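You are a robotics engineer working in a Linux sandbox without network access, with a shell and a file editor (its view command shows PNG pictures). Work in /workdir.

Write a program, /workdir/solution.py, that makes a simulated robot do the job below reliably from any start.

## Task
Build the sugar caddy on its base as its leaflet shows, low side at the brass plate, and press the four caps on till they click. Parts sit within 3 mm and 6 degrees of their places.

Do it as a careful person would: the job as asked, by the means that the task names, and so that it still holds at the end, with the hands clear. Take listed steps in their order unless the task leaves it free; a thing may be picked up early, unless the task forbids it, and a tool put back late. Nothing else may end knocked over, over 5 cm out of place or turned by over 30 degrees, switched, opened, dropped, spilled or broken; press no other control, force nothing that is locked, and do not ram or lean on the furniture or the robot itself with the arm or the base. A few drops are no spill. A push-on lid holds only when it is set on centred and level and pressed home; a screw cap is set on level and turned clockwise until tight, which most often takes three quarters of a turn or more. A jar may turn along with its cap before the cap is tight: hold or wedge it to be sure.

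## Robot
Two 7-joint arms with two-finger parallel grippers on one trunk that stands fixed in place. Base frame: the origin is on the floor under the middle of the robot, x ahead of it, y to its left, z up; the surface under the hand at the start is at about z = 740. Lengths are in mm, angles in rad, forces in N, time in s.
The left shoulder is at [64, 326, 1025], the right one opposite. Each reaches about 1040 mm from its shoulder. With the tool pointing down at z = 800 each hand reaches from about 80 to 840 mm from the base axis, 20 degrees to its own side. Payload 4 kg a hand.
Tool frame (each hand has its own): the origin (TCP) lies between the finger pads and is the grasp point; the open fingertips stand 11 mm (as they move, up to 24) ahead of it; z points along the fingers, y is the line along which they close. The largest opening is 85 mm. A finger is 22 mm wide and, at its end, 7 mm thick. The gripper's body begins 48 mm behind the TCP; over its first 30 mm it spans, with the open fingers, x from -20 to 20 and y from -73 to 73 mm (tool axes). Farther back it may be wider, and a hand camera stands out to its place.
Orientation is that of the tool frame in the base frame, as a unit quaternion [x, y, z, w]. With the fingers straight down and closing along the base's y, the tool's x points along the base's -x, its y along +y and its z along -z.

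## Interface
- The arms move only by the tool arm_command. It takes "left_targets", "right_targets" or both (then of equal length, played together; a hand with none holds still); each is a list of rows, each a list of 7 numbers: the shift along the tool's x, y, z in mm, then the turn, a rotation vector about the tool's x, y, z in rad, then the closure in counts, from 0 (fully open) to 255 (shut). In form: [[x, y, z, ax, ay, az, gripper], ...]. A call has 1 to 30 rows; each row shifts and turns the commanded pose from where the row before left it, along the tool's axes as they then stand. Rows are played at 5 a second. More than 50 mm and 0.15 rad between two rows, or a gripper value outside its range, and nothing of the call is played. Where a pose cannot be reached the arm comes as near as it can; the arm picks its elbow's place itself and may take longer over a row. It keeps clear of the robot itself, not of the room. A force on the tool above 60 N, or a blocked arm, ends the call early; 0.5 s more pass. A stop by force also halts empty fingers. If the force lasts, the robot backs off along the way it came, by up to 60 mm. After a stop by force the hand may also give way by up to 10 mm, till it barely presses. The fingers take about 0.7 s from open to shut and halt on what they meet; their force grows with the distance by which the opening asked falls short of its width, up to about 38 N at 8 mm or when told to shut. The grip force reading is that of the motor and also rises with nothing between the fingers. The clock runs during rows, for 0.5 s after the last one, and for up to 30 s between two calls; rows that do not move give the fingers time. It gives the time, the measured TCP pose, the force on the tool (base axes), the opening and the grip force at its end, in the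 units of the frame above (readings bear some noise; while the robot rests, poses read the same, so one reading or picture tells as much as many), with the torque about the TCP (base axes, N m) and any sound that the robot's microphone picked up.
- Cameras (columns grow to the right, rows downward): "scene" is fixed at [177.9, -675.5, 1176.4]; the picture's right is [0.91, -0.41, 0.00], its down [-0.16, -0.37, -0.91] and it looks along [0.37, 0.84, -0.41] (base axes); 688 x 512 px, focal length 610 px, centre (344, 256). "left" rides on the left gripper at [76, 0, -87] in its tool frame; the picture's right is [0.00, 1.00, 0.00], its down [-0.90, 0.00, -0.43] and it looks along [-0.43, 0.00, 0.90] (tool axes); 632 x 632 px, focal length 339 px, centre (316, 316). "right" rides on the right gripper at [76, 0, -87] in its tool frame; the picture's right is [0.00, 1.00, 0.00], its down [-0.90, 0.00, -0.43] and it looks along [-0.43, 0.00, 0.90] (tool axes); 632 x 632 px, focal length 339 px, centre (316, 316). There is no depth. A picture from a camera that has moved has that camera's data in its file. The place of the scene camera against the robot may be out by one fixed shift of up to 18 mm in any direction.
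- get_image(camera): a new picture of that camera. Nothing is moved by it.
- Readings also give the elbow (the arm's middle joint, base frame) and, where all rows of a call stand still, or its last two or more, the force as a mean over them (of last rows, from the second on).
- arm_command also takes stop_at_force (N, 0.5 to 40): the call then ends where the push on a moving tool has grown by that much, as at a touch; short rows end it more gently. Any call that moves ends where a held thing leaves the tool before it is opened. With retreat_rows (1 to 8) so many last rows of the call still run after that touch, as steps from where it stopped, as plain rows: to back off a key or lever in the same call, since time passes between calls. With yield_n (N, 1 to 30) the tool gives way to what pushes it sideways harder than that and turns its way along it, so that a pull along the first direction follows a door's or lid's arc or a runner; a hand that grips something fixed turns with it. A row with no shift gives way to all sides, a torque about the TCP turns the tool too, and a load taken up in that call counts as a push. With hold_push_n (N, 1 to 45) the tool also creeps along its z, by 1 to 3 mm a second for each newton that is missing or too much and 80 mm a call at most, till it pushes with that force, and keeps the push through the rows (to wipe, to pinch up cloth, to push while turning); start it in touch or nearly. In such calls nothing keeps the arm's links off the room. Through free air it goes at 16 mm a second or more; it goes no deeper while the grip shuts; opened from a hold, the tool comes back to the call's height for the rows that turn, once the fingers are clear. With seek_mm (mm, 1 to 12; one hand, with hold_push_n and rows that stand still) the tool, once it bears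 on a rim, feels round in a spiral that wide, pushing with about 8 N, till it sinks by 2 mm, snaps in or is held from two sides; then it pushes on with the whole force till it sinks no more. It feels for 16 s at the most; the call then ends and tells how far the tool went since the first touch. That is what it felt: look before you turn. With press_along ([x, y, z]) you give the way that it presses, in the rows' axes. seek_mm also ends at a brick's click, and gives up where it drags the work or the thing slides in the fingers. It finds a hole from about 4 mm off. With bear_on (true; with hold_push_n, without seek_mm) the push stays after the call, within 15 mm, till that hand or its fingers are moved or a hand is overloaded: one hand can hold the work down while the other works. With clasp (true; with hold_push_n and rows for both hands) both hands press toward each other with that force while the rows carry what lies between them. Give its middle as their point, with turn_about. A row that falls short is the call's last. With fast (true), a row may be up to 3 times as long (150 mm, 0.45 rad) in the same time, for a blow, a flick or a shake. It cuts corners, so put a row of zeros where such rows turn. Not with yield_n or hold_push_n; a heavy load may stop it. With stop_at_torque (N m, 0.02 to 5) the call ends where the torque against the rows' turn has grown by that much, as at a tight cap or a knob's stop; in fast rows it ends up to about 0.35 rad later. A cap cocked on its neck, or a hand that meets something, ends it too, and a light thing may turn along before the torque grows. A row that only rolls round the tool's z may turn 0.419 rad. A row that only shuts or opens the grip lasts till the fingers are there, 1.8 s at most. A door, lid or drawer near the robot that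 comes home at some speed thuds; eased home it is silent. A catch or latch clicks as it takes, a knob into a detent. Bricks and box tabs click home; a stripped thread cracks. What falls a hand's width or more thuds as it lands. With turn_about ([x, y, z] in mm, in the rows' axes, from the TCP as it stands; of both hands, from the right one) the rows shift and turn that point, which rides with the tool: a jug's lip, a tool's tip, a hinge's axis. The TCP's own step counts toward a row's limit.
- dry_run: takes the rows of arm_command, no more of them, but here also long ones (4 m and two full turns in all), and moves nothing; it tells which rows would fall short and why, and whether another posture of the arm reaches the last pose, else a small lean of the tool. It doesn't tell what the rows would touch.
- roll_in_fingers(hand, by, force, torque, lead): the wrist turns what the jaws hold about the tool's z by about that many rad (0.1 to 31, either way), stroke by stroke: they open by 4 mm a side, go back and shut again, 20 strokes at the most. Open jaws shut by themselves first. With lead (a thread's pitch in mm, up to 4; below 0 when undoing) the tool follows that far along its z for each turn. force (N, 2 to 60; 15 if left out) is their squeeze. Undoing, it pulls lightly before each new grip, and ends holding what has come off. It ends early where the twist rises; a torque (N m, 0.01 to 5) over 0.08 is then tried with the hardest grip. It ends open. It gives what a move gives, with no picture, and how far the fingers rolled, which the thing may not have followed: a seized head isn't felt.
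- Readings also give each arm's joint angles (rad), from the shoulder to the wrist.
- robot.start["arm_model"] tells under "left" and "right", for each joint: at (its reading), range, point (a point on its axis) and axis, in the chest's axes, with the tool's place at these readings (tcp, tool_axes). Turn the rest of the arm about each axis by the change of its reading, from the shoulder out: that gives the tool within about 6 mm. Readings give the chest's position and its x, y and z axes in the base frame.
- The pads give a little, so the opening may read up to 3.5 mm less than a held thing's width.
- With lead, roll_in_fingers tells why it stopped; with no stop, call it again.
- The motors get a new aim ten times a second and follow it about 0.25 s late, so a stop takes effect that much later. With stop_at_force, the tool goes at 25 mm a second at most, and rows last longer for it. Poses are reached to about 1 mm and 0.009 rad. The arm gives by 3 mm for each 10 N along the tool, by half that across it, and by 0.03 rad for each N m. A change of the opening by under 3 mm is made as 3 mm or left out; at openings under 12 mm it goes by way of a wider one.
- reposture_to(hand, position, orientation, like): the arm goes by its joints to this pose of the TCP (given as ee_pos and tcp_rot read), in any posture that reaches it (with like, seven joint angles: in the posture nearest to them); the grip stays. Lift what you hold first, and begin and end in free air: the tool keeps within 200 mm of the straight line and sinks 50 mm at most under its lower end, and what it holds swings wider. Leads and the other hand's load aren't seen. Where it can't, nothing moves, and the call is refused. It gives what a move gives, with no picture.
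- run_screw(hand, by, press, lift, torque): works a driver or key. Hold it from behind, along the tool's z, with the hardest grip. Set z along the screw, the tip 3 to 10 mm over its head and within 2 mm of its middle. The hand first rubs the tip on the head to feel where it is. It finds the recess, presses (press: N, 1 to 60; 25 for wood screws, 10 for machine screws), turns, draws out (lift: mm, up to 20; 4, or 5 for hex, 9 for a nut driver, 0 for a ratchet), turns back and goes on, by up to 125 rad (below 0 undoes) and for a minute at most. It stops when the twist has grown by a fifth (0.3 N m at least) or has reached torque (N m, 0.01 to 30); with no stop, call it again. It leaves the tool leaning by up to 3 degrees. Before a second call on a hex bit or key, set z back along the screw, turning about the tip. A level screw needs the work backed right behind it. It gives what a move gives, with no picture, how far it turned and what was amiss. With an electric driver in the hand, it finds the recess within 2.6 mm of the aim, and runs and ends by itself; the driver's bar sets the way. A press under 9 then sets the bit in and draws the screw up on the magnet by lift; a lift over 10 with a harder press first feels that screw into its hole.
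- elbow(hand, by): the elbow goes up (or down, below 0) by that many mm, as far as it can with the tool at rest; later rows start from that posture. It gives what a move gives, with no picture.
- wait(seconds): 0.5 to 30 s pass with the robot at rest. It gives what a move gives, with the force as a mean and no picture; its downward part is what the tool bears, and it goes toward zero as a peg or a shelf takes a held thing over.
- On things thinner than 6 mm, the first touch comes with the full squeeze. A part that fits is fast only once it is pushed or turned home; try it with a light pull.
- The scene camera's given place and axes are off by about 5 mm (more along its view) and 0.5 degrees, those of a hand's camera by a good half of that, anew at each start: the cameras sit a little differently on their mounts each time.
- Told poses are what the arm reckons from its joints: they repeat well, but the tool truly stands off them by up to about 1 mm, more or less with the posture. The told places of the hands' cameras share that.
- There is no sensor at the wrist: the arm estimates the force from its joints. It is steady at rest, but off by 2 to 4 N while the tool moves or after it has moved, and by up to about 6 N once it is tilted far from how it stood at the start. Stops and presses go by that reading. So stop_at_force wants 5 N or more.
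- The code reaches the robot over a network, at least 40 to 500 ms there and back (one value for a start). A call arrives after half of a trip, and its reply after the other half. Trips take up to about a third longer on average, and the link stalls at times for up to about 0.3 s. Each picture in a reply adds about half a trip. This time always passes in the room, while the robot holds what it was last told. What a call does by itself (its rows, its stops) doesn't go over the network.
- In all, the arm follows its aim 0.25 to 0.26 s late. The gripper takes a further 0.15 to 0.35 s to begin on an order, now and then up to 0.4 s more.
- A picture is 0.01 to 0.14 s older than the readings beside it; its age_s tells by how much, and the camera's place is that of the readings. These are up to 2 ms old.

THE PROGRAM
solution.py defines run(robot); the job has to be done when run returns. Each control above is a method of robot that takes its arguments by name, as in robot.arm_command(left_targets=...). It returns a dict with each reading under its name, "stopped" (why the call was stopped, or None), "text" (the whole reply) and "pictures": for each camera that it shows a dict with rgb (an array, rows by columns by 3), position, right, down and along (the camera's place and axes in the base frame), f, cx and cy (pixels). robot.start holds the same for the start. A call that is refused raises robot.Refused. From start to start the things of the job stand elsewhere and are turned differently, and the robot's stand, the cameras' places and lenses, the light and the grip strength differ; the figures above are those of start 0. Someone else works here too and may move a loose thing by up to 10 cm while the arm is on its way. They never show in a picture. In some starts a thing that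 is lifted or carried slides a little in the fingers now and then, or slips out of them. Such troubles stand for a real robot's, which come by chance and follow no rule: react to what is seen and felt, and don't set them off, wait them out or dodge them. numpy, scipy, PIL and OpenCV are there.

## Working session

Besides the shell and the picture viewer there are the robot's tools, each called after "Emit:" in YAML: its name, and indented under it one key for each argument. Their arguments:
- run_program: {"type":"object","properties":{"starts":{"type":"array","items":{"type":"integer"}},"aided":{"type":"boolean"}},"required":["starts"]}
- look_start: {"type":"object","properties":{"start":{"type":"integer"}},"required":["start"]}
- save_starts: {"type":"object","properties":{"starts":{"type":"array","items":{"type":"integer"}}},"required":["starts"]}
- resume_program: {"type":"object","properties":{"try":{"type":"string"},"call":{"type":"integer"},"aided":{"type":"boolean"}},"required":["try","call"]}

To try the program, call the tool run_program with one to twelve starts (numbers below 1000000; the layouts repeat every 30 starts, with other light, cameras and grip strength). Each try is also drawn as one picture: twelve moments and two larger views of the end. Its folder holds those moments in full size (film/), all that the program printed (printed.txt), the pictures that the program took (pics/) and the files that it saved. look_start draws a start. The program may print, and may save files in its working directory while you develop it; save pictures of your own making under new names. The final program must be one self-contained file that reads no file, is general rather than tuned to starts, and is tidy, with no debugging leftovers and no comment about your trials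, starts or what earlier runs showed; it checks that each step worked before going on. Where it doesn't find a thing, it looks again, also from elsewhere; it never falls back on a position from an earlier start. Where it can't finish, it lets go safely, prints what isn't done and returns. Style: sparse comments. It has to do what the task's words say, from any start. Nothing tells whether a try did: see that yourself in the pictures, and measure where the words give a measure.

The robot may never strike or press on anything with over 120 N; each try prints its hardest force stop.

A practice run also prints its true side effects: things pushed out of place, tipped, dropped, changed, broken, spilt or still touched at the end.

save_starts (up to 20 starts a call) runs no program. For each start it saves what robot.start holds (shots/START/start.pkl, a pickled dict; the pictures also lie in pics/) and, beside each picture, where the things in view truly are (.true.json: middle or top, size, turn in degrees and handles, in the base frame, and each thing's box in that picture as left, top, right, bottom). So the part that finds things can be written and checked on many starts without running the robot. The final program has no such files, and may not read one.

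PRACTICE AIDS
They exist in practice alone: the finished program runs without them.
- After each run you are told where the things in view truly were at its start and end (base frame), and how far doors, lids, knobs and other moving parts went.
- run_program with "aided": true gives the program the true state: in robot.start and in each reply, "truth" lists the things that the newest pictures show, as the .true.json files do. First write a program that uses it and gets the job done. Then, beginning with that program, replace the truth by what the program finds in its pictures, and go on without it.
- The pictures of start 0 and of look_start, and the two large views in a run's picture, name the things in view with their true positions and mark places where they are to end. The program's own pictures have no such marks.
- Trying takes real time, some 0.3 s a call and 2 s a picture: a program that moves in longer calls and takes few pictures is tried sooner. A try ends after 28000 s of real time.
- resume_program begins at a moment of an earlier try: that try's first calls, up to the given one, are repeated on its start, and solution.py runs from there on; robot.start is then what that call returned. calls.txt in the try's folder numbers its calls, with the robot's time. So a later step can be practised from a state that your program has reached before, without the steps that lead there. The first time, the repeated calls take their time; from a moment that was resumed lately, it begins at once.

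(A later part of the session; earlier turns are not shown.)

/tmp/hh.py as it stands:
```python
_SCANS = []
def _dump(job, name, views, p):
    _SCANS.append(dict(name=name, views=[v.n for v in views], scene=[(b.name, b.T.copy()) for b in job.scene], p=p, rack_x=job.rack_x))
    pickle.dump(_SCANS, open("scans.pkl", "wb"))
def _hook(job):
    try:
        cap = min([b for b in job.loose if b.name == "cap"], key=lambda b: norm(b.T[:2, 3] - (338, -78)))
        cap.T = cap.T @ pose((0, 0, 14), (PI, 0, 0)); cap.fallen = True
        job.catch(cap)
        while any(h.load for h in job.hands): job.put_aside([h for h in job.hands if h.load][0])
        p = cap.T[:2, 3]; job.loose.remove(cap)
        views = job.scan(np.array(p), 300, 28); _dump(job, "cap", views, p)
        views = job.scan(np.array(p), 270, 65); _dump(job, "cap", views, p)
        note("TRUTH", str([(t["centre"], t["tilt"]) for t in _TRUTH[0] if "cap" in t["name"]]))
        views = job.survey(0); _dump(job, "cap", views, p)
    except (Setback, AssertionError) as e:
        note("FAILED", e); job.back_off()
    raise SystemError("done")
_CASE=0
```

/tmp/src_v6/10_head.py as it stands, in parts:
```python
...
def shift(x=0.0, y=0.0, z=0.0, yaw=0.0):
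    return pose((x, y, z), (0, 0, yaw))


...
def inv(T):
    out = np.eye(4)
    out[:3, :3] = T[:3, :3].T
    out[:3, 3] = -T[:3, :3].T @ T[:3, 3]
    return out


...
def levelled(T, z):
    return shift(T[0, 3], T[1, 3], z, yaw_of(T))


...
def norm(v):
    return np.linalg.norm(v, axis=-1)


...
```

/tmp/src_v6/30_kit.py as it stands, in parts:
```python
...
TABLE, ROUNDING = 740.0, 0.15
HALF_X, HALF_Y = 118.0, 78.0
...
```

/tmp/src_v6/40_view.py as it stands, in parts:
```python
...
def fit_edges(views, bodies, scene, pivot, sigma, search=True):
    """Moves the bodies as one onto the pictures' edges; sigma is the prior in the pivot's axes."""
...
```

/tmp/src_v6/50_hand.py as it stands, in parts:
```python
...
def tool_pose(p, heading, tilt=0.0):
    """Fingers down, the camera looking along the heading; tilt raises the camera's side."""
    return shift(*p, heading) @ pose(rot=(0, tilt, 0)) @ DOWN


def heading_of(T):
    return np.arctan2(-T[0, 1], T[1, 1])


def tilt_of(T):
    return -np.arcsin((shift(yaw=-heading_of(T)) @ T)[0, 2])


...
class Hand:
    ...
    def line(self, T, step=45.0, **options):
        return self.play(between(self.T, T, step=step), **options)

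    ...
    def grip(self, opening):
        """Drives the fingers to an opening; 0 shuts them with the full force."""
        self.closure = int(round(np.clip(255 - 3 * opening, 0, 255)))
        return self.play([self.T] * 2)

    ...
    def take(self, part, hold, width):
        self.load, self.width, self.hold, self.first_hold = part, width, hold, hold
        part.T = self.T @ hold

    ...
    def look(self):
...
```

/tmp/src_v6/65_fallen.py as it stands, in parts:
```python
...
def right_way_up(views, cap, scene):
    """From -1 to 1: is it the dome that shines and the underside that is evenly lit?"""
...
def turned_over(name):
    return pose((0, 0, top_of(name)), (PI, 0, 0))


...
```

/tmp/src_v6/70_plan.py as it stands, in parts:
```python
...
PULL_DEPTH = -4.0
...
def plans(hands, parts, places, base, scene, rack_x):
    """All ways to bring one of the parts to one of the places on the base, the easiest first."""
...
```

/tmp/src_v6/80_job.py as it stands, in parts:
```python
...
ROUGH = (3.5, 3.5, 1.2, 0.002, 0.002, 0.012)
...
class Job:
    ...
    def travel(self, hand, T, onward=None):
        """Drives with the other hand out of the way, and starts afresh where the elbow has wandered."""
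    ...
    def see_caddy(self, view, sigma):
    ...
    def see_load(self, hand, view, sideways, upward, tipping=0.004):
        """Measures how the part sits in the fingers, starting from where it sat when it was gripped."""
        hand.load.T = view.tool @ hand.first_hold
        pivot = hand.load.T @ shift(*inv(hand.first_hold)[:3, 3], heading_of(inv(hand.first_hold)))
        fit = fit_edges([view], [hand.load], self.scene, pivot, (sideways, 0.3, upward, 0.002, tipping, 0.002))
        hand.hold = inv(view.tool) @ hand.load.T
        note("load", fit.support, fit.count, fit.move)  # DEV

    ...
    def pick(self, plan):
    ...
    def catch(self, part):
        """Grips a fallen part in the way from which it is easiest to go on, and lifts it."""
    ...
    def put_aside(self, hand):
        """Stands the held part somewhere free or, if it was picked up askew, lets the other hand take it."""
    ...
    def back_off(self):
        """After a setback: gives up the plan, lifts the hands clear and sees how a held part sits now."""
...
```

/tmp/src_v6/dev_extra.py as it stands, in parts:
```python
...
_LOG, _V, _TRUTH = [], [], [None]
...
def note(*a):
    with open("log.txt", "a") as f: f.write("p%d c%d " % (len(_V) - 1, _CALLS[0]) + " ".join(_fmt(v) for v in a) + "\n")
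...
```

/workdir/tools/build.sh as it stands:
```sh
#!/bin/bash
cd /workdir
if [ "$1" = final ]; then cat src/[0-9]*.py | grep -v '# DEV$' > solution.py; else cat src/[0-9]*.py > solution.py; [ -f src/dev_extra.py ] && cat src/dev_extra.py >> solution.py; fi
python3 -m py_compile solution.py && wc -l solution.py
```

View /workdir/runs/038_start9/film.png

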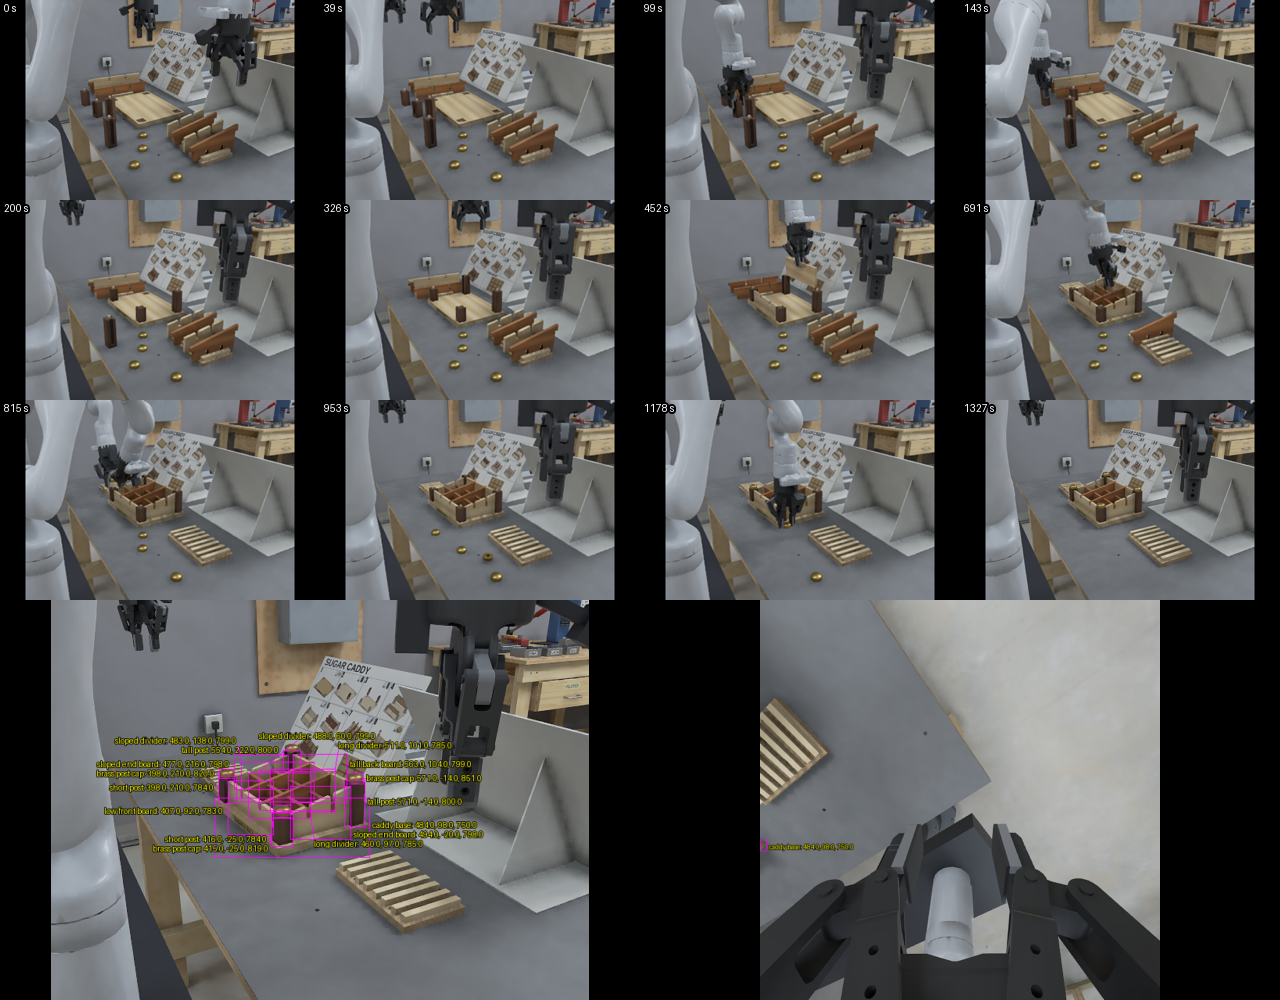

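```bash
cd /workdir; grep -n "" runs/038_start9/log.txt | awk '{split($2,a,"c"); if (a[2]>=535 && a[2]<=660) print}' | cut -c1-190 | grep -v " align \| caddy \| load \|sight" | head -70; cat tools/resume.py; cat tools/case.sh
```

```text
345:p145 c536 true-believed [-0.47 0.36 -1.10] tilt 0 believed 0.1
349:p145 c537 down 0.44 [-0.40 0.40 2.30] None
350:p145 c542 EVENT 785.00 None stopped in row 7 (left hand): the force on the tool changed by as much as was asked; the commanded pose now li 0.00 18.00 [399.80 210.20 851.90] [330.00 -540.
351:p145 c546 EVENT 788.80 snap None 0.00 18.00 [401.30 209.30 851.00] [329.60 -540.60 1060.10]
352:p145 c546 pressed snap [-4.40 0.90 29.50] [2.64 -0.50 0.93]
353:p146 c549 placed cap 32.00 0.90 60 [-0.34 0.19 0.00 | -0.5 -0.1 0.1]
354:p146 c549 placed cap 0.00 0.26 60 [1.38 -0.51 3.04 | 0.5 1.2 -0.0]
355:p146 c555 pull left -1.50 1.64 -0.60 [403.31 157.20 831.32]
356:p147 c556 see 0.84 60 [0.18 0.01 -0.21 | -0.0 0.0 -0.0]
357:p147 c567 pressed  [-4.10 -11.70 43.70] [1.84 0.50 -0.04]
358:p147 c569 pulling [399.07 210.68 840.72] [2.30 -1.00 -6.50] 28.80 [-5.10 -12.30 44.50]
359:p147 c570 pulling [397.77 210.68 841.02] [4.30 -0.50 -15.50] 28.80 [-6.80 -13.30 45.10]
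360:p147 c571 EVENT 830.10 pop None 28.80 0.00 [399.50 210.00 850.90] [405.60 157.80 831.60]
361:p147 c571 pulling [399.37 210.78 850.52] [1.20 0.20 -0.20] 28.80 [-4.40 -12.20 43.20]
362:p147 c574 aside 15.06 [374.00 -258.00 740.00] False
363:p147 c576 reposture right True [-0.05 0.09 0.67]
364:p147 c580 set down [-0.88 0.10 29.55] [0.50 -1.80 0.20]
365:p147 c582 ===== cap left 0.57 [374.00 -258.00 740.00] [-118.00 78.00 84.00] -0.00
366:p148 c586 see 0.38 60 [-5.70 -4.74 -0.07 | 0.0 0.0 0.0]
367:p148 c586 SETBACK the cap is not where it was
368:p151 c601 reposture left True [-0.19 0.09 0.52]
369:p154 c611 base again 0.86
370:p154 c611 found cap 0.86 [388.45 -259.48 740.00] -0.00
371:p154 c611 ===== cap left 0.00 [349.39 -176.07 740.00] [-118.00 -78.00 52.00] -0.00
372:p154 c614 reposture right True [0.48 0.17 1.34]
373:p155 c618 see 0.94 60 [0.19 0.72 0.24 | -0.0 -0.0 -0.0]
374:p155 c618 face 0.93 0.58
375:p156 c620 see 0.94 60 [0.19 -0.12 -0.10 | 0.0 0.0 -0.0]
376:p156 c620 face 0.89 0.52
377:p156 c623 gripped cap 30.00 [1.30 -1.20 -0.40] [-0.49 0.08 -0.39 | -0.0 -6.0 -0.0]
379:p157 c627 EVENT 923.90 None stopped in row 5 (left hand): the held thing left the tool; the commanded pose is now the measured one 0.00 85.20 [341.60 -157.50 804.70] [330.60 -539.60 1060
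380:p157 c627 SETBACK the cap slipped out of the fingers
381:p163 c653 base again 0.85
382:p163 c653 gone cap [385.42 -101.68 740.00]
383:p163 c653 found cap 0.85 [342.72 -183.43 740.00] 0.00
384:p163 c653 found cap 0.85 [312.29 -41.86 740.00] -0.00
385:p163 c653 ===== cap left 0.00 [312.29 -41.86 740.00] [-118.00 -78.00 52.00] -0.00
386:p163 c656 reposture right True [1.27 -0.31 1.65]
387:p164 c660 see 0.94 60 [0.17 0.54 0.25 | 0.0 -0.0 0.0]
388:p164 c660 face 0.92 0.56
# usage: resume.py RUN PICTURE [extra.py]: builds a solution.py that goes on from the state after that picture
import subprocess,base64,zlib
exec(open('/workdir/tools/dev.py').read())
d,V,L=runlog(sys.argv[1]); n=int(sys.argv[2]); st=int(d.split('start')[-1])
l=[l for l in L if l['n']<=n and l['bodies'][0][0]=='base' and len(l['scene'])>1][-1]
lens={s:[v['lens'] for v in V if v['side']==s][-1] for s in('left','right')}
r=FakeRobot(st).start
state=dict(caddy=[(a,T.tolist()) for a,T in l['bodies']],rest=[(a,T.tolist()) for a,T in l['scene']],lens={k:v.tolist() for k,v in lens.items()},
           arm_model={s:{'point':np.array(r['arm_model'][s]['point']).tolist()} for s in lens},chest=list(map(float,r['chest position'])))
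subprocess.run(['/workdir/tools/build.sh'])
code='''
_STATE = %r
def _resumed(self, attempt):
    bodies = [Body(n, SHAPES[n], np.array(T)) for n, T in _STATE["caddy"]]
    self.base, self.built = bodies[0], bodies[1:]
    rest = [Body(n, SHAPES[n], np.array(T)) for n, T in _STATE["rest"]]
    self.racks = [b for b in rest if b.name == "rack"]; self.loose = [b for b in rest if b.name != "rack"]
    self.rack_x = max(r.T[0, 3] for r in self.racks)
    for h in self.hands:
        h.lens = np.array(_STATE["lens"][h.side]); h.closure = int(np.clip(255 - 3 * h.opening, 0, 255))
    for b in self.built:
        ps = [s for s in STEPS if s[0] == b.name][0][1]
        b.place = min(ps, key=lambda p: norm((self.base.T @ p)[:3, 3] - b.T[:3, 3]))
        b.checked = b.clicked = True
    _hook(self)
def _hook(job): pass
Job.find_kit = _resumed
_init = Job.__init__
def _init2(self, robot):
    robot.start["arm_model"] = _STATE["arm_model"]; robot.start["chest position"] = _STATE["chest"]
    _init(self, robot)
Job.__init__ = _init2
_ALL = STEPS
''' % state
if len(sys.argv)>3: code+=open(sys.argv[3]).read()
open('/workdir/solution.py','a').write(code)
#!/bin/bash
# usage: case.sh RUN PICTURE HOOK CASE
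cd /workdir; cp $3 /tmp/hh.py; echo "_CASE=$4" >> /tmp/hh.py; python3 tools/resume.py $1 $2 /tmp/hh.py
```

```bash
cd /workdir; grep -h "pulling" runs/0[23]*/log.txt | awk '{print}' | cut -c1-120 | tail -42
```

```text
p12 c80 pulling [521.15 -100.29 843.27] [7.00 -0.80 -1.70] 28.80 [-9.70 9.90 45.50]
p12 c81 pulling [520.85 -100.09 843.57] [7.10 -0.20 -5.30] 28.80 [-10.00 10.00 45.60]
p12 c82 pulling [520.45 -100.09 843.67] [7.70 0.60 -10.20] 28.80 [-10.80 10.20 46.10]
p12 c83 pulling [519.95 -99.99 843.87] [8.20 1.20 -13.70] 28.40 [-10.90 10.20 46.10]
p12 c84 pulling [519.05 -99.79 844.17] [8.90 1.60 -17.20] 28.40 [-11.50 10.50 46.20]
p12 c85 pulling [518.65 -100.09 844.27] [9.40 2.20 -22.00] 28.40 [-11.50 10.40 46.30]
p12 c86 pulling [520.35 -100.29 859.37] [1.40 -0.70 0.90] 28.40 [-6.40 8.50 44.60]
p14 c92 pulling [542.80 137.02 842.66] [7.00 -0.60 -5.40] 28.40 [-14.20 -15.00 48.30]
p14 c93 pulling [542.30 137.02 842.96] [6.20 0.20 -11.00] 28.40 [-14.60 -15.00 48.70]
p14 c94 pulling [541.50 137.02 843.16] [6.70 0.10 -16.80] 28.40 [-15.00 -15.10 48.60]
p14 c95 pulling [541.90 137.02 856.46] [1.60 -0.90 -0.20] 28.40 [-8.60 -13.60 46.90]
p137 c537 pulling [536.67 211.22 842.64] [4.20 -0.40 -5.00] 29.20 [-13.00 -14.30 45.80]
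p137 c538 pulling [536.17 211.02 842.84] [6.60 0.40 -10.20] 29.20 [-13.20 -14.30 45.90]
p137 c539 pulling [535.77 210.82 842.94] [7.90 -0.90 -17.20] 29.60 [-13.40 -14.30 46.00]
p137 c540 pulling [537.87 211.12 857.14] [-0.30 1.60 1.60] 29.60 [-8.80 -12.60 43.70]
p162 c625 pulling [423.94 -129.21 842.29] [2.40 0.00 -6.60] 29.20 [-8.20 9.40 43.50]
p162 c626 pulling [422.84 -129.61 842.39] [3.80 0.80 -14.50] 29.20 [-8.80 9.20 42.90]
p162 c627 pulling [425.94 -130.31 853.79] [0.10 0.70 1.80] 29.20 [-7.10 7.40 42.00]
p125 c496 pulling [429.11 -53.44 841.37] [2.20 0.60 -7.60] 28.60 [-4.80 4.80 47.60]
p125 c497 pulling [429.11 -53.14 841.77] [1.70 0.10 -17.60] 28.60 [-4.70 4.70 47.40]
p125 c498 pulling [429.71 -54.24 850.97] [1.30 -0.50 0.10] 28.60 [-4.10 4.70 47.50]
p147 c569 pulling [399.07 210.68 840.72] [2.30 -1.00 -6.50] 28.80 [-5.10 -12.30 44.50]
p147 c570 pulling [397.77 210.68 841.02] [4.30 -0.50 -15.50] 28.80 [-6.80 -13.30 45.10]
p147 c571 pulling [399.37 210.78 850.52] [1.20 0.20 -0.20] 28.80 [-4.40 -12.20 43.20]
```

```bash
cd /workdir; for d in runs/0*; do if grep -q "pulling\|pull " $d/log.txt 2>/dev/null; then echo "$d $(grep -h 'PULL_DEPTH *=' $d/solution.py | tr '\n' ' ') pops=$(grep -c ' pop ' $d/log.txt) n=$(grep -c pulling $d/log.txt)"; fi; done; ls runs | tr '\n' ' '; ls /tmp/*.py | tr '\n' ' '
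```

```text
runs/023_start5 PULL_DEPTH = -4.0  pops=1 n=7
runs/024_start5 PULL_DEPTH = -4.0  pops=1 n=4
runs/025_start11 PULL_DEPTH = -4.0  pops=1 n=4
runs/038_start6 PULL_DEPTH = -4.0  pops=1 n=3
runs/038_start8 PULL_DEPTH = -4.0  pops=1 n=3
runs/038_start9 PULL_DEPTH = -4.0  pops=1 n=3
002_start1 004_start1 005_start1 006_start0 007_start1 008_start0 008_start16 008_start3 008_start7 009_start4 010_start4 011_start4 012_start4 013_start4 014_start4 015_start10 015_start3 015_start5 016_start5 017_start5 018_start5 019_start5 020_start5 021_start5 022_start5 023_start5 024_start5 025_start11 025_start12 025_start2 025_start6 025_start8 025_start9 026_start6 027_start8 028_start9 029_start11 030_start6 031_start8 032_start11 033_start11 034_start11 035_start13 035_start14 035_start17 035_start2 036_start17 037_start13 037_start14 037_start17 037_start2 038_start13 038_start6 038_start8 038_start9 /tmp/am.py /tmp/drop.py /tmp/e1.py /tmp/e2.py /tmp/f1.py /tmp/f2.py /tmp/f3.py /tmp/f4.py /tmp/f5.py /tmp/f6.py /tmp/f7.py /tmp/h1.py /tmp/h2.py /tmp/h3.py /tmp/h4.py /tmp/h5.py /tmp/hh.py /tmp/p1.py /tmp/p2.py /tmp/p3.py /tmp/t1.py /tmp/t10.py /tmp/t11.py /tmp/t12.py /tmp/t13.py /tmp/t14.py /tmp/t15.py /tmp/t16.py /tmp/t17.py /tmp/t18.py /tmp/t2.py /tmp/t20.py /tmp/t3.py /tmp/t4.py /tmp/t5.py /tmp/t6.py /tmp/t7.py /tmp/t8.py /tmp/t9.py /tmp/x1.py /tmp/x2.py /tmp/x3.py /tmp/x4.py /tmp/x5.py /tmp/x6.py /tmp/xlib.py 
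```

```bash
cd /workdir; for r in 017 018 019 020 021 022; do echo "== $r"; head -c 900 runs/${r}_start5/printed.txt; tail -n 12 runs/${r}_start5/log.txt 2>/dev/null | cut -c1-170; done; cat /tmp/h5.py | head -60
```

```text
== 017
float | truth [('short p', [519, -98, 784], 0, 84), ('brass p', [519, -98, 851], 0, -138)]
push [519.1 -98.8 883.9] [ 0.7 -2.6  1.9] [0.31, -0.09, 0.02] 0.0 None 
push [519.3 -98.5 882.1] [ 1.3 -3.   7.1] [0.3, 0.0, 0.06] 0.0 None 
push [519.5 -98.  882. ] [ 0.4 -4.4 13.2] [0.36, 0.0, 0.08] 0.0 None 
push [519.8 -98.  881.9] [-0.5 -4.4 19.7] [0.33, 0.03, 0.08] 0.0 None 
push [520.6 -97.8 881.8] [-1.8 -5.5 25.4] [0.34, 0.14, 0.08] 0.0 None 
push [520.9 -97.3 881.8] [-2.  -6.1 30.5] [0.3, 0.15, 0.1] 0.0 None 
push [521.4 -97.2 881.8] [-4.1 -6.8 38.6] [0.28, 0.18, 0.09] 0.0 None 
push [522.2 -96.9 881.9] [-4.8 -7.4 43.6] [0.25, 0.26, 0.06] 0.0 None 
push [522.7 -96.9 881.9] [-5.9 -8.2 51.6] [0.26, 0.32, 0.1] 0.0 None 
pushed | truth [('short p', [520, -98, 784], 2, 84), ('brass p', [523, -96, 851], 2, -138)]
let go | truth [('short p', [519, -98, 784], 0, 84), ('brass p', [519, -98, 851], 0p6 c26 align [-1.01 -0.39 0.14 | -3.3 -1.5 -3.7]
p7 c28 true-believed [-0.30 -0.50 -1.30] tilt 0 believed 0.2
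p7 c28 caddy 0.75 699 [0.07 0.06 0.05 | -0.6 -0.2 -0.5]
p7 c28 load 0.97 38 [0.01 0.01 -0.03 | 0.0 -0.0 0.0] [-0.80 -0.12 1.07 | 0.1 1.6 0.0]
p7 c28 align [0.07 0.28 -0.33 | -3.1 -2.4 -4.3]
p7 c29 down 0.53 [-0.40 -1.30 5.40] None
p7 c34 EVENT 959.40 None stopped in row 5 (right hand): the force on the tool changed by as much as was asked; the commanded pose now l 85.20 0.00
p7 c41 EVENT 966.10 snap None 85.20 0.00
p7 c41 pressed True [-4.80 -4.90 36.10] [2.05 1.13 0.90]
p8 c46 caddy 0.83 2895 [-0.23 0.10 0.40 | -2.3 3.4 2.1]
p8 c46 placed 0.46 60 [-1.81 -1.14 0.16 | 0.7 -0.7 -0.0]
p13 c77 cpu 1.86
== 018
set | truth [('short p', [519, -99, 784], 0, 84), ('brass p', [519, -99, 820], 0, -138)]
touch 954.2 [518.7 -99.4 852. ] [1.2 0.3 2.9] 0.0 None stopped in row 5 (right hand): the force on the tool changed
p 955.2 [519.7 -99.1 851.7] [-0.6  0.2  7.2] 0.0 None 
p 956.1 [519.6 -99.2 851.5] [-1.1 -0.6 12.8] 0.0 None 
p 957.1 [519.8 -98.8 851.4] [-2.  -1.2 17.3] 0.0 None 
p 958.0 [520.1 -98.6 851.4] [-3.5 -2.  22.3] 0.0 None 
p 959.0 [520.3 -98.1 851.3] [-4.5 -2.4 25.8] 0.0 None 
p 959.9 [520.4 -98.1 851.2] [-5.6 -2.3 30.9] 0.0 None 
p 960.9 [520.7 -98.  851.1] [-6.2 -3.7 36.1] 0.0 snap 
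clicked | truth [('short p', [520, -98, 784], 1, 84), ('brass p', [521, -97, 820], 1, -138)]
wait 965.1 [520.3 -98.2 850.6] [-6.4 -3.6 35.8] 0.0 None 
waited | truth [('short p', [520, -98, 784], 1, 84), ('brass p', [521, -97, 820], 1, -138)]
up 966.5 [520.6 -98.3 850.8] [-5.3 -2.5 29.3] 0.0 None 
    | truthp2 c17 load 0.95 38 [-0.26 -0.05 1.07 | 0.0 1.8 -0.0] [-0.26 -0.05 0.49 | 0.0 1.8 -0.0]
p3 c20 true-believed [0.47 -0.86 -1.29] tilt 0 believed 0.3
p3 c20 caddy 0.81 988 [0.09 -0.01 0.35 | -0.5 0.1 0.4]
p3 c20 load 0.93 38 [-0.07 -0.01 0.13 | 0.0 0.2 -0.0] [-0.32 -0.06 0.63 | 0.0 2.0 -0.0]
p4 c22 true-believed [0.55 -1.44 -1.17] tilt 0 believed 0.3
p4 c22 caddy 0.76 685 [-0.08 -0.20 -0.10 | -0.3 -0.5 -0.5]
p4 c22 load 0.94 37 [0.05 -0.02 -0.08 | 0.0 -0.1 0.0] [-0.27 -0.08 0.55 | 0.1 1.9 -0.0]
p4 c22 align [0.21 -0.21 0.36 | 4.6 2.4 -1.7]
p4 c23 down 0.04 [1.10 1.40 3.90] None
p5 c29 EVENT 954.20 None stopped in row 5 (right hand): the force on the tool changed by as much as was asked; the commanded pose now l 85.20 0.00
p5 c36 EVENT 960.90 snap None 85.20 0.00
p21 c67 cpu 1.75
== 019
tilt0+1 [-0.36, 0.15, 0.09] 980.2 [ 518.4 -101.8  857.1] [ 0.6 -2.8  3.4] 29.2 None 
tilt0+1 [-0.59, 0.1, 0.15] 981.2 [ 517.8 -102.8  856.7] [ 0.1 -4.2  1.7] 29.2 None 
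tilt0+1 [-0.26, 0.1, 0.19] 982.2 [ 517.9 -104.   856.1] [-0.5 -7.4  2.5] 29.6 None 
tilt0+1 [-0.43, -0.26, 0.19] 983.2 [ 517.9 -103.4  855.4] [-1.6 -6.   0.9] 29.6 None 
tilted | truth [('short p', [519, -99, 784], 2, 84), ('brass p', [518, -101, 852], 2, -140)]
tilt0-1 [0.65, -0.1, 0.01] 986.1 [518.2 -97.1 857.4] [0.  1.1 0.1] 28.8 None 
tilt0-1 [0.66, -0.03, 0.04] 987.2 [518.3 -96.2 857.9] [1.3 4.  0.6] 29.2 None 
tilt0-1 [0.7, 0.07, -0.03] 988.1 [518.2 -95.6 858.2] [1.4 3.7 1.1] 29.2 None 
tilt0-1 [0.66, -0.05, 0.06] 989.0 [518.6 -95.4 857.8] [-0.3  3.1  1.4] 29.6 None 
tilted | truth [('short p', [519, -98, 785], 2, 84), ('brass p', [519, -96, 852], 2, -141)]
tilt1+1 [0.01, -0.15, 0.05] 992.7 [517.8 -98.8 857.1] [-2.7p5 c24 align [-0.52 -0.44 -0.21 | 5.2 2.5 -1.3]
p6 c26 true-believed [0.21 -0.55 -0.63] tilt 0 believed 0.3
p6 c26 caddy 0.77 688 [0.02 -0.20 -0.06 | -0.1 -0.7 -0.4]
p6 c26 load 0.94 37 [0.04 -0.02 -0.05 | 0.0 0.0 0.0] [-0.18 -0.14 0.42 | 0.2 1.8 -0.0]
p6 c26 align [-0.33 0.26 -0.09 | 5.6 2.4 -1.8]
p6 c27 down -0.11 [-1.90 -2.00 3.60] None
p6 c32 EVENT 958.20 None stopped in row 5 (right hand): the force on the tool changed by as much as was asked; the commanded pose now l 85.20 0.00
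p6 c38 EVENT 963.90 snap None 85.20 0.00
p6 c38 pressed True [-4.20 -2.80 32.00] [1.72 1.22 0.61]
p7 c43 caddy 0.84 2891 [-0.38 0.04 0.23 | -3.9 3.7 0.9]
p7 c43 placed 0.43 60 [-1.69 -1.19 0.27 | 0.8 -0.8 0.0]
p11 c68 cpu 1.87
== 020
True
0.20358225706027785 False
B 1008.3 [481.  104.2 895.9] [-1.2 10.   6.1] 0.0 None 
[524.1593004  -35.24513275 833.38091509]
B touch 1011.5 [482.5 102.7 896.3] [ 1.2  0.3 -0.2] 0.0 None stopped in row 3 (left hand): the force on the tool changed 
B 1012.5 [482.2 103.  893.8] [ 0.3 -0.5  3.9] 0.0 None 
B 1013.4 [482.8 103.  891.2] [2.4 1.3 5.6] 0.0 None 
B 1014.4 [483.1 103.  888.3] [2.2 2.2 9. ] 0.0 None 
B 1015.3 [481.3 103.  880.3] [0.4 0.1 0. ] 0.0 None 
B 1016.3 [481.6 103.1 876.1] [ 1.2 -0.2 -0.4] 0.0 None 
B 1017.2 [481.6 102.7 872.3] [1.3 0.4 1.4] 0.0 None 
B 1018.2 [481.6 102.8 868.3] [ 0.6 -0.3  0. ] 0.0 None 
B 1019.2 [481.8 102.5 864.1] [ 1.2 -1.4  0.9] 0.0 None 
B 1020.2 [481.8 102.7 860.2] [ 1.1 -2.5  0.6] 0.0 None 
B 1021.1 [481.7 102.7 856. ] [-0.4 -0.1  1.2] 0.0 None 
B 1022.1 [482.  102.2 852.5] [ 0.7 -0.6  0.3] 0.0 None 
B 1023.1 [481.8 102.5 848.3] [-0.3 -0.1  1.1] p10 c48 EVENT 974.00 snap None 85.20 0.00
p10 c48 pressed True [-6.80 -2.40 36.10] [2.09 1.12 0.68]
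p11 c53 caddy 0.85 2898 [-0.46 -0.03 0.56 | -2.7 4.0 2.0]
p11 c53 placed 0.48 60 [-1.88 -0.92 0.06 | 0.6 -0.8 -0.0]
p11 c60 dry left hand would fall short: row 19, 20, 21 (row 19: the arm would meet the other arm; short by 29.0 mm and 0.122 rad; no clear posture reaches the last pose f
p11 c61 dry left hand would fall short: row 21, 22, 23, 24, 25 (row 21: the arm would meet the other arm; short by 3.0 mm and 0.017 rad; no clear posture reaches the last
p11 c62 dry left hand would fall short: row 24, 25, 26 (row 24: the arm would meet the other arm; short by 33.0 mm and 0.0 rad; no clear posture reaches the last pose fro
p11 c63 dry left hand would fall short: row 13, 14, 15, 16, 17 (row 13: joint 7 at its end (1 is at the shoulder); short by 3.0 mm and 0.017 rad; no clear posture reaches
p11 c64 dry left hand would fall short: row 14, 15, 16, 17, 18, 19 (row 14: joint 6, 7 at its end (1 is at the shoulder); short by 10.0 mm and 0.07 rad; no clear posture 
p11 c65 dry left hand would fall short: row 15, 16, 17, 18, 19, 20 (row 15: joint 6, 7 at its end (1 is at the shoulder); short by 24.0 mm and 0.175 rad; no clear posture
p11 c69 EVENT 1011.50 None stopped in row 3 (left hand): the force on the tool changed by as much as was asked (hand on the other arm); t 0.00 28.80
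p17 c101 cpu 2.77
== 021
B 987.7 [526.  -18.  833.3] [0.2 1.4 3.2] 0.0 None 
[525.86413269 -18.07286734 824.78260962]
B touch 989.3 [526.9 -18.2 833.6] [-0.6  1.7  1.3] 0.0 None stopped in row 4 (left hand): the force on the tool changed 
B 996.0 [528.3 -18.7 832.6] [-6.2  7.5 41.3] 0.0 None 
held | truth [('short p', [519, -98, 784], 1, 84), ('brass p', [518, -98, 851], 1, -138)]
pull [-6.3, 7.5, 41.7] 997.3 [518.3 -98.7 857.5] [ 5.  -0.7 -2.4] 29.2 None 
pull [-6.5, 7.7, 41.6] 998.3 [518.1 -98.7 857.7] [ 6.1 -0.1 -6.3] 29.2 None 
pull [-6.0, 7.9, 42.2] 999.2 [518.1 -98.7 858. ] [  7.1   0.7 -11.8] 28.8 None 
    | truth [('short p', [519, -99, 785], 1, 84), ('brass p', [518, -98, 852], 1, -138)]
pull [-4.6, 7.3, 41.0] 1000.6 [517.6 -98.8 857.9] [  6.5   0.6 -15.1] 28.8 None 
pull [-4.7, 7.2, 40.7] 1001.5 [517.2 -98.9 858.1] [  7.4   1.1 -18.4] 28.8 None 
pull [-4.7, 6.5, 40.2] 1002.5 [516.6 -98.9 859.3] [  8.2p4 c22 caddy 0.74 700 [0.18 -0.18 0.11 | -0.8 -0.6 -0.2]
p4 c22 load 0.89 37 [0.08 -0.02 -0.08 | 0.0 -0.1 0.0] [0.08 -0.05 0.90 | 0.0 2.2 -0.0]
p4 c22 align [0.24 0.09 -0.22 | -1.6 -3.2 -0.9]
p4 c23 down 0.52 [-0.10 0.70 5.20] None
p4 c28 EVENT 953.70 None stopped in row 5 (right hand): the force on the tool changed by as much as was asked; the commanded pose now l 85.20 0.00
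p4 c35 EVENT 960.30 snap None 85.20 0.00
p4 c35 pressed True [-6.50 -3.10 35.60] [2.56 1.22 1.02]
p5 c40 caddy 0.84 2894 [-0.13 0.03 0.47 | -3.3 4.1 1.1]
p5 c40 placed 0.44 60 [-1.84 -1.06 0.08 | 0.6 -0.6 -0.0]
p5 c53 EVENT 989.30 None stopped in row 4 (left hand): the force on the tool changed by as much as was asked; the commanded pose now li 0.00 29.20
p8 c71 EVENT 1005.10 pop None 0.00 29.20
p10 c77 cpu 1.66
== 022
grip 988.2 [518.9 -97.9 841.9] [-0.7 -1.   4.6] 28.4 None 
low corner [[522.0946351740976, -53.61741066145831, 807.7827724843788], [520.2066999591107, -73.33707883679821, 817.3520142348258]] [522.09463517 -53.61741066 807.78277248]
B 998.8 [527.1 -48.6 857.6] [-1.3 14.  23.1] 0.0 None 
[522.14555121 -53.08558773 834.17812382]
B touch 1000.1 [527.5 -49.5 857.9] [-0.1  2.3  2.2] 0.0 None stopped in row 3 (left hand): the force on the tool changed 
B 1006.8 [530.1 -50.1 855.3] [-4.3  9.8 42.6] 0.0 None 
held | truth [('short p', [519, -101, 785], 5, 84)]
pull [-4.8, 10.3, 42.7] 1008.2 [ 518.4 -118.6  830.1] [3.2 1.9 1.7] 30.8 None 
pull [-3.4, 7.6, 39.6] 1009.2 [ 520.  -120.4  829. ] [ 7.5  1.  -4. ] 30.8 pop 
    | truth [('short p', [519, -101, 785], 5, 84)]
p8 c30 caddy 0.80 640 [0.19 -0.10 0.08 | 0.3 -0.4 0.0]
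p8 c30 load 0.98 38 [0.01 0.04 -0.02 | -0.0 0.1 -0.0] [-0.27 0.07 0.18 | -0.0 1.7 -0.0]
p8 c30 align [0.42 0.13 -0.72 | 1.4 4.8 -6.6]
p8 c31 down 0.02 [0.20 1.00 2.80] None
p8 c36 EVENT 963.80 None stopped in row 5 (left hand): the force on the tool changed by as much as was asked; the commanded pose now li 0.00 18.00
p8 c40 EVENT 967.70 snap None 0.00 18.00
p8 c40 pressed True [-1.80 2.30 17.80] [1.53 -0.16 0.70]
p9 c45 caddy 0.87 2898 [0.11 0.14 0.99 | -6.5 3.9 0.6]
p9 c45 placed 0.46 60 [-0.27 2.54 0.28 | -1.3 -0.3 -0.1]
p9 c60 EVENT 1000.10 None stopped in row 3 (left hand): the force on the tool changed by as much as was asked (hand on the other arm); t 0.00 29.60
p10 c70 EVENT 1009.20 pop None 0.00 30.80
p11 c71 cpu 2.05
_SCANS = []
def _dump(job, name, views, p):
    _SCANS.append(dict(name=name, views=[v.n for v in views], scene=[(b.name, b.T.copy()) for b in job.scene], p=p, rack_x=job.rack_x))
    pickle.dump(_SCANS, open("scans.pkl", "wb"))
def _hook(job):
    try:
        cap = min([b for b in job.loose if b.name == "cap"], key=lambda b: norm(b.T[:2, 3] - (338, -78)))
        cap.T = cap.T @ pose((0, 0, 14), (PI, 0, 0)); cap.fallen = True
        job.catch(cap)
        while any(h.load for h in job.hands): job.put_aside([h for h in job.hands if h.load][0])
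        p = cap.T[:2, 3]; job.loose.remove(cap)
        views = job.scan(np.array(p), 300, 28); _dump(job, "cap", views, p)
        views = job.scan(np.array(p), 270, 65); _dump(job, "cap", views, p)
        note("TRUTH", str([(t["centre"], t["tilt"]) for t in _TRUTH[0] if "cap" in t["name"]]))
        views = job.survey(0); _dump(job, "cap", views, p)
    except (Setback, AssertionError) as e:
        note("FAILED", e); job.back_off()
    raise SystemError("done")
```

```bash
cd /workdir; cat runs/021_start5/printed.txt | cut -c1-150
```

```text
B 987.7 [526.  -18.  833.3] [0.2 1.4 3.2] 0.0 None 
[525.86413269 -18.07286734 824.78260962]
B touch 989.3 [526.9 -18.2 833.6] [-0.6  1.7  1.3] 0.0 None stopped in row 4 (left hand): the force on the tool changed 
B 996.0 [528.3 -18.7 832.6] [-6.2  7.5 41.3] 0.0 None 
held | truth [('short p', [519, -98, 784], 1, 84), ('brass p', [518, -98, 851], 1, -138)]
pull [-6.3, 7.5, 41.7] 997.3 [518.3 -98.7 857.5] [ 5.  -0.7 -2.4] 29.2 None 
pull [-6.5, 7.7, 41.6] 998.3 [518.1 -98.7 857.7] [ 6.1 -0.1 -6.3] 29.2 None 
pull [-6.0, 7.9, 42.2] 999.2 [518.1 -98.7 858. ] [  7.1   0.7 -11.8] 28.8 None 
    | truth [('short p', [519, -99, 785], 1, 84), ('brass p', [518, -98, 852], 1, -138)]
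pull [-4.6, 7.3, 41.0] 1000.6 [517.6 -98.8 857.9] [  6.5   0.6 -15.1] 28.8 None 
pull [-4.7, 7.2, 40.7] 1001.5 [517.2 -98.9 858.1] [  7.4   1.1 -18.4] 28.8 None 
pull [-4.7, 6.5, 40.2] 1002.5 [516.6 -98.9 859.3] [  8.2   0.9 -21.3] 28.8 None 
    | truth [('short p', [518, -99, 785], 1, 83), ('brass p', [517, -98, 852], 1, -139)]
pull [-3.8, 6.5, 40.2] 1003.9 [516.3 -98.9 862.2] [  8.8   0.3 -21.6] 29.2 None 
pull [0.1, 5.0, 38.9] 1005.1 [516.6 -98.4 878.1] [ 0.   0.  -0.6] 29.2 pop 
pull [0.2, 4.7, 38.5] 1006.1 [517.8 -98.3 879.9] [0.6 0.  0.4] 29.2 None 
    | truth [('short p', [520, -99, 784], 1, 85), ('brass p', [518, -97, 867], 2, -140)]
pull [0.3, 4.8, 38.3] 1007.5 [517.6 -98.6 882.8] [-0.9 -1.5 -0.1] 29.2 None 
pull [0.2, 4.5, 38.2] 1008.6 [516.7 -98.2 884.9] [-1.1 -1.3 -0.2] 29.2 None 
pull [0.4, 4.7, 38.3] 1009.7 [516.7 -98.4 887.3] [-1.3 -1.9  0.4] 29.2 None 
    | truth [('short p', [520, -99, 784], 1, 85), ('brass p', [517, -97, 874], 2, -140)]
```

```bash
cd /workdir; grep -n "=====\|placed\|pull \|aside\|set down" runs/038_start8/log.txt | tail -22 | cut -c1-150; echo; for s in 13 6 9; do grep -B4 "SETBACK.*slipped" runs/038_start$s/log.txt | grep "gripped\|EVENT\|SETB" | cut -c1-230; done; sed -n 1,3p runs/038_start8/calls.txt | cut -c1-200
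```

```text
354:p124 c475 placed cap 32.00 0.92 60 [0.09 -0.34 1.02 | 0.7 0.8 0.0]
355:p124 c475 placed cap 0.00 0.49 48 [-1.07 -2.09 -2.84 | 2.4 -0.9 0.0]
356:p124 c483 pull right 1.69 -1.45 -0.60 [422.37 2.26 831.34]
364:p125 c501 aside 14.61 [338.00 -24.00 740.00] False
365:p125 c506 set down [0.91 -0.26 29.80] [1.20 1.10 2.00]
366:p125 c508 ===== cap right 0.06 [338.00 -24.00 740.00] [118.00 78.00 84.00] -0.00
382:p131 c539 ===== cap right 1.25 [328.53 -330.67 740.00] [118.00 -78.00 52.00] -0.00
408:p139 c572 placed cap 32.00 0.14 60 [-0.54 0.06 1.38 | -0.0 -0.5 0.0]
409:p139 c572 placed cap 0.00 0.91 60 [0.99 0.00 -0.11 | 0.2 0.8 -0.0]
410:p139 c572 ===== cap left 0 [359.46 -187.35 740.00] [-118.00 78.00 84.00] -0.00
438:p148 c612 placed short post 0.00 0.84 139 [0.04 -0.00 -0.58 | -3.3 -2.1 -4.4]
439:p148 c612 placed short post 0.00 0.80 168 [0.32 -0.45 -0.89 | 2.3 1.1 -5.3]
440:p148 c612 placed tall post 0.00 0.86 202 [-0.01 -0.09 -0.28 | -0.0 -3.4 -0.2]
441:p148 c612 placed tall post 0.00 0.84 215 [-0.15 -0.13 1.52 | 4.1 -1.0 -1.6]
442:p148 c612 placed front board 0.00 0.92 298 [-0.34 0.03 1.26 | 4.6 0.5 3.1]
443:p148 c612 placed back board 0.00 0.88 297 [0.11 0.03 0.68 | 4.4 0.2 -0.0]
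444:p148 c612 placed end board 0.00 0.89 222 [-0.35 -0.16 1.04 | 5.1 0.7 3.1]
445:p148 c612 placed end board 0.00 0.87 226 [-0.17 0.21 1.32 | -4.8 -0.3 -3.1]
446:p148 c612 placed long divider 0.00 0.92 284 [-0.28 -0.12 -0.15 | 0.6 -0.4 0.6]
447:p148 c612 placed long divider 0.00 0.87 371 [0.15 0.36 0.58 | 3.8 2.1 0.4]
448:p148 c612 placed sloped divider 0.00 0.89 276 [0.28 -0.49 0.29 | 0.8 -6.6 1.0]
449:p148 c612 placed sloped divider 0.00 0.94 277 [0.41 0.27 0.09 | 1.4 -4.7 1.7]

p38 c153 gripped tall post 28.00 [-1.50 1.70 2.10] [0.25 -0.50 -0.51 | 2.4 -1.5 2.0]
p39 c157 EVENT 255.70 None stopped in row 17 (left hand): the held thing left the tool; the commanded pose is now the measured one 0.00 40.00 [416.20 11.50 894.20] [332.00 -538.80 1061.10]
p39 c157 SETBACK the tall post slipped out of the fingers
p175 c661 gripped cap 28.80 [-0.10 -0.10 0.60] [-0.06 -0.11 -0.78 | 2.4 1.4 0.3]
p176 c665 EVENT 980.50 None stopped in row 16 (right hand): the held thing left the tool; the commanded pose is now the measured one 42.40 0.00 [328.90 539.70 1060.00] [474.60 -156.40 895.00]
p176 c665 SETBACK the cap slipped out of the fingers
p29 c112 gripped tall post 27.90 [-1.60 -0.80 1.10] [-0.01 -0.30 0.15 | 3.3 3.1 -4.8]
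p30 c116 EVENT 164.20 None stopped in row 8 (right hand): the held thing left the tool; the commanded pose is now the measured one 85.30 0.00 [330.00 540.10 1060.00] [564.60 -198.40 894.30]
p30 c116 SETBACK the tall post slipped out of the fingers
p121 c464 gripped cap 30.00 [0.00 -1.00 0.00] [0.24 0.41 0.08 | -0.0 -2.0 2.0]
p122 c468 EVENT 613.00 None stopped in row 13 (left hand): the held thing left the tool; the commanded pose is now the measured one 0.00 18.10 [408.10 -194.40 885.60] [330.10 -539.60 1059.90]
p122 c468 SETBACK the cap slipped out of the fingers
p38 c141 gripped tall post 27.90 [1.30 -1.40 -0.10] [-0.44 -0.25 -0.37 | -6.0 -0.5 3.4]
p39 c143 EVENT 216.60 None stopped in row 5 (left hand): the held thing left the tool; the commanded pose is now the measured one 0.00 39.90 [274.50 -108.80 874.40] [329.20 -539.10 1061.20]
p39 c143 SETBACK the tall post slipped out of the fingers
p53 c203 gripped front board 8.70 [0.20 0.40 0.10] [-0.34 0.59 -0.06 | 3.4 -7.5 5.1]
p54 c205 EVENT 311.50 None stopped in row 5 (left hand): the held thing left the tool; the commanded pose is now the measured one 0.00 85.20 [455.00 411.80 840.30] [329.70 -540.00 1059.70]
p54 c205 SETBACK the front board slipped out of the fingers
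p156 c623 gripped cap 30.00 [1.30 -1.20 -0.40] [-0.49 0.08 -0.39 | -0.0 -6.0 -0.0]
p157 c627 EVENT 923.90 None stopped in row 5 (left hand): the held thing left the tool; the commanded pose is now the measured one 0.00 85.20 [341.60 -157.50 804.70] [330.60 -539.60 1060.30]
p157 c627 SETBACK the cap slipped out of the fingers
1 1.0 s arm_command
2 1.1 s dry_run
3 7.5 s arm_command
```

```bash
cd /workdir; cat > /tmp/h6.py <<'EOF'
def _truth(job, p):
    ts = [(np.round(t["centre"]).tolist(), t["tilt"]) for t in _TRUTH[0] or [] if "cap" in t["name"] and norm(np.array(t["centre"][:2]) - p[:2]) < 70]
    return str(ts)
def _hook(job):
    cap = [b for b in job.loose if b.name == "cap" and b.T[2, 3] < 745][0]
    for b in [b for b in job.loose if b.name == "cap" and b is not cap]: job.loose.remove(b)
    hand = job.hands[1]
    spot = cap.T[:3, 3].copy()
    for variant in _CASE:
        try:
            place = shift(0, -HALF_Y, 46)
            ways = [p for p in job.plans([cap], [place], job.base.T) if p.hand is hand and abs(tilt_of(p.grasp)) < 0.01 and abs((p.place @ p.grasp)[1, 1]) > 0.99]
            plan = ways[0]; job.pick(plan)
            T = job.base.T @ plan.place
            job.travel(hand, shift(z=30) @ T @ inv(hand.hold))
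            v = hand.look(); job.see_caddy(v, ROUGH); job.see_load(hand, v, 0.5, 4)
            T = job.base.T @ plan.place
            hand.line(shift(z=8) @ T @ inv(hand.hold), step=6)
            hand.line(shift(z=-2) @ T @ inv(hand.hold), step=2.5, stop_at_force=7)
            cap.T = T; hand.load = None; hand.grip(42)
            A = shift(z=PULL_DEPTH - 25) @ T @ plan.grasp
            hand.line(A, step=5, stop_at_force=9)
            hand.grip(0); note("deep", hand.opening, hand.force, hand.T[:3, 3] - A[:3, 3])
            hand.take(cap, inv(hand.T) @ T, 30.0)
            hand.line(shift(z=50) @ hand.T, step=10)
            goal = tool_pose((spot[0], spot[1], TABLE + 1.5 + 23.3), heading_of(hand.T))
            job.travel(hand, shift(z=40) @ goal); hand.line(goal, step=2.5, stop_at_force=7)
            v = hand.look(); note("before", _truth(job, spot))
            hand.load = None
            for o in variant: hand.grip(o)
            hand.grip(42) if variant[-1] < 42 else None
            hand.line(shift(z=65) @ hand.T, step=10)
            v = hand.look()
            cap.T = shift(spot[0], spot[1], TABLE); cap.fallen = False
            fit = fit_edges([v], [cap], job.scene, cap.T, (7, 7, 0.6, 0.002, 0.002, 0.001))
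            cap.T = levelled(cap.T, TABLE); up = right_way_up([v], cap, job.scene)
            note("RESULT", str(variant), "up", up, fit.support, (cap.T[:3, 3] - spot) @ hand.T[:3, :3], _truth(job, spot))
            job.loose.append(cap)
            if up < -0.3:
                cap.T = cap.T @ turned_over("cap"); cap.fallen = True
                job.catch(cap)
                while any(h.load for h in job.hands): job.put_aside([h for h in job.hands if h.load][0])
        except Setback as e:
            note("FAILED", e); job.back_off(); break
    raise SystemError("done")
EOF
tools/case.sh 038_start8 139 /tmp/h6.py "[(42,),(31,),(42,),(31,),(85,),(31,),(42,),(31,)]"
```

```text
2212 solution.py
```

Emit:
resume_program:
  try: "038_start8"
  call: 572
  aided: true

```text
start 8: the program ran to its end; ended at 774 s after 15 calls; force stops 0; side effects: none; picture: runs/039_start8/film.png
truly, at the start (base frame, mm): caddy base middle [493.0, 74.0, 750.0], turned -83.0 degrees; short post middle [277.0, 140.0, 776.0], turned 157.0 degrees; short post middle [265.0, -126.0, 776.0], turned -130.0 degrees; tall post middle [337.0, -29.0, 792.0], turned -152.0 degrees; tall post middle [287.0, 309.0, 792.0], turned 155.0 degrees; low front board middle [455.0, 462.0, 775.0], turned 0.0 degrees; tall back board middle [455.0, 366.0, 791.0], turned 0.0 degrees; long divider middle [455.0, 414.0, 777.0], turned 0.0 degrees; long divider middle [455.0, 318.0, 777.0], turned 0.0 degrees; sloped end board middle [510.0, -118.0, 790.0], turned 0.0 degrees; sloped end board middle [510.0, -214.0, 790.0], turned 0.0 degrees; sloped divider middle [510.0, -166.0, 791.0], turned 0.0 degrees; sloped divider middle [510.0, -262.0, 791.0], turned 0.0 degrees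; brass post cap middle [328.0, -330.0, 747.0], turned -90.0 degrees; brass post cap middle [360.0, -186.0, 747.0], turned -120.0 degrees; brass post cap middle [319.0, -125.0, 747.0], turned -11.0 degrees
truly, at the end (base frame, mm): caddy base middle [493.0, 74.0, 750.0], turned -83.0 degrees; short post middle [430.0, -52.0, 784.0], turned 7.0 degrees; short post middle [402.0, 182.0, 784.0], turned -83.0 degrees; tall post middle [585.0, -33.0, 800.0], turned 97.0 degrees; tall post middle [557.0, 201.0, 800.0], turned -173.0 degrees; low front board middle [416.0, 65.0, 783.0], turned -83.0 degrees; tall back board middle [571.0, 84.0, 799.0], turned -83.0 degrees; long divider middle [468.0, 71.0, 785.0], turned -83.0 degrees; long divider middle [520.0, 77.0, 785.0], turned 97.0 degrees; sloped end board middle [508.0, -43.0, 798.0], turned 7.0 degrees; sloped end board middle [480.0, 192.0, 798.0], turned 7.0 degrees; sloped divider middle [499.0, 36.0, 799.0], turned 7.0 degrees; sloped divider middle [489.0, 113.0, 799.0], turned 7.0 degrees; brass post cap middle [402.0, 182.0, 819.0], turned -128.0 degrees; brass post cap middle [360.0, -185.0, 747.0], turned -120.0 degrees; brass post cap middle [585.0, -33.0, 851.0], turned 170.0 degrees
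Traceback (most recent call last):
  File "solution.py", line 2207, in run
    _run(_Proxy(robot))
    ~~~~^^^^^^^^^^^^^^^
  File "solution.py", line 2155, in run
    done = job.work()
  File "solution.py", line 2113, in work
    self.find_kit(self.setbacks)
    ~~~~~~~~~~~~~^^^^^^^^^^^^^^^
  File "solution.py", line 2227, in _resumed
    _hook(self)
    ~~~~~^^^^^^
  File "solution.py", line 2280, in _hook
    raise SystemError("done")
SystemError: done
```

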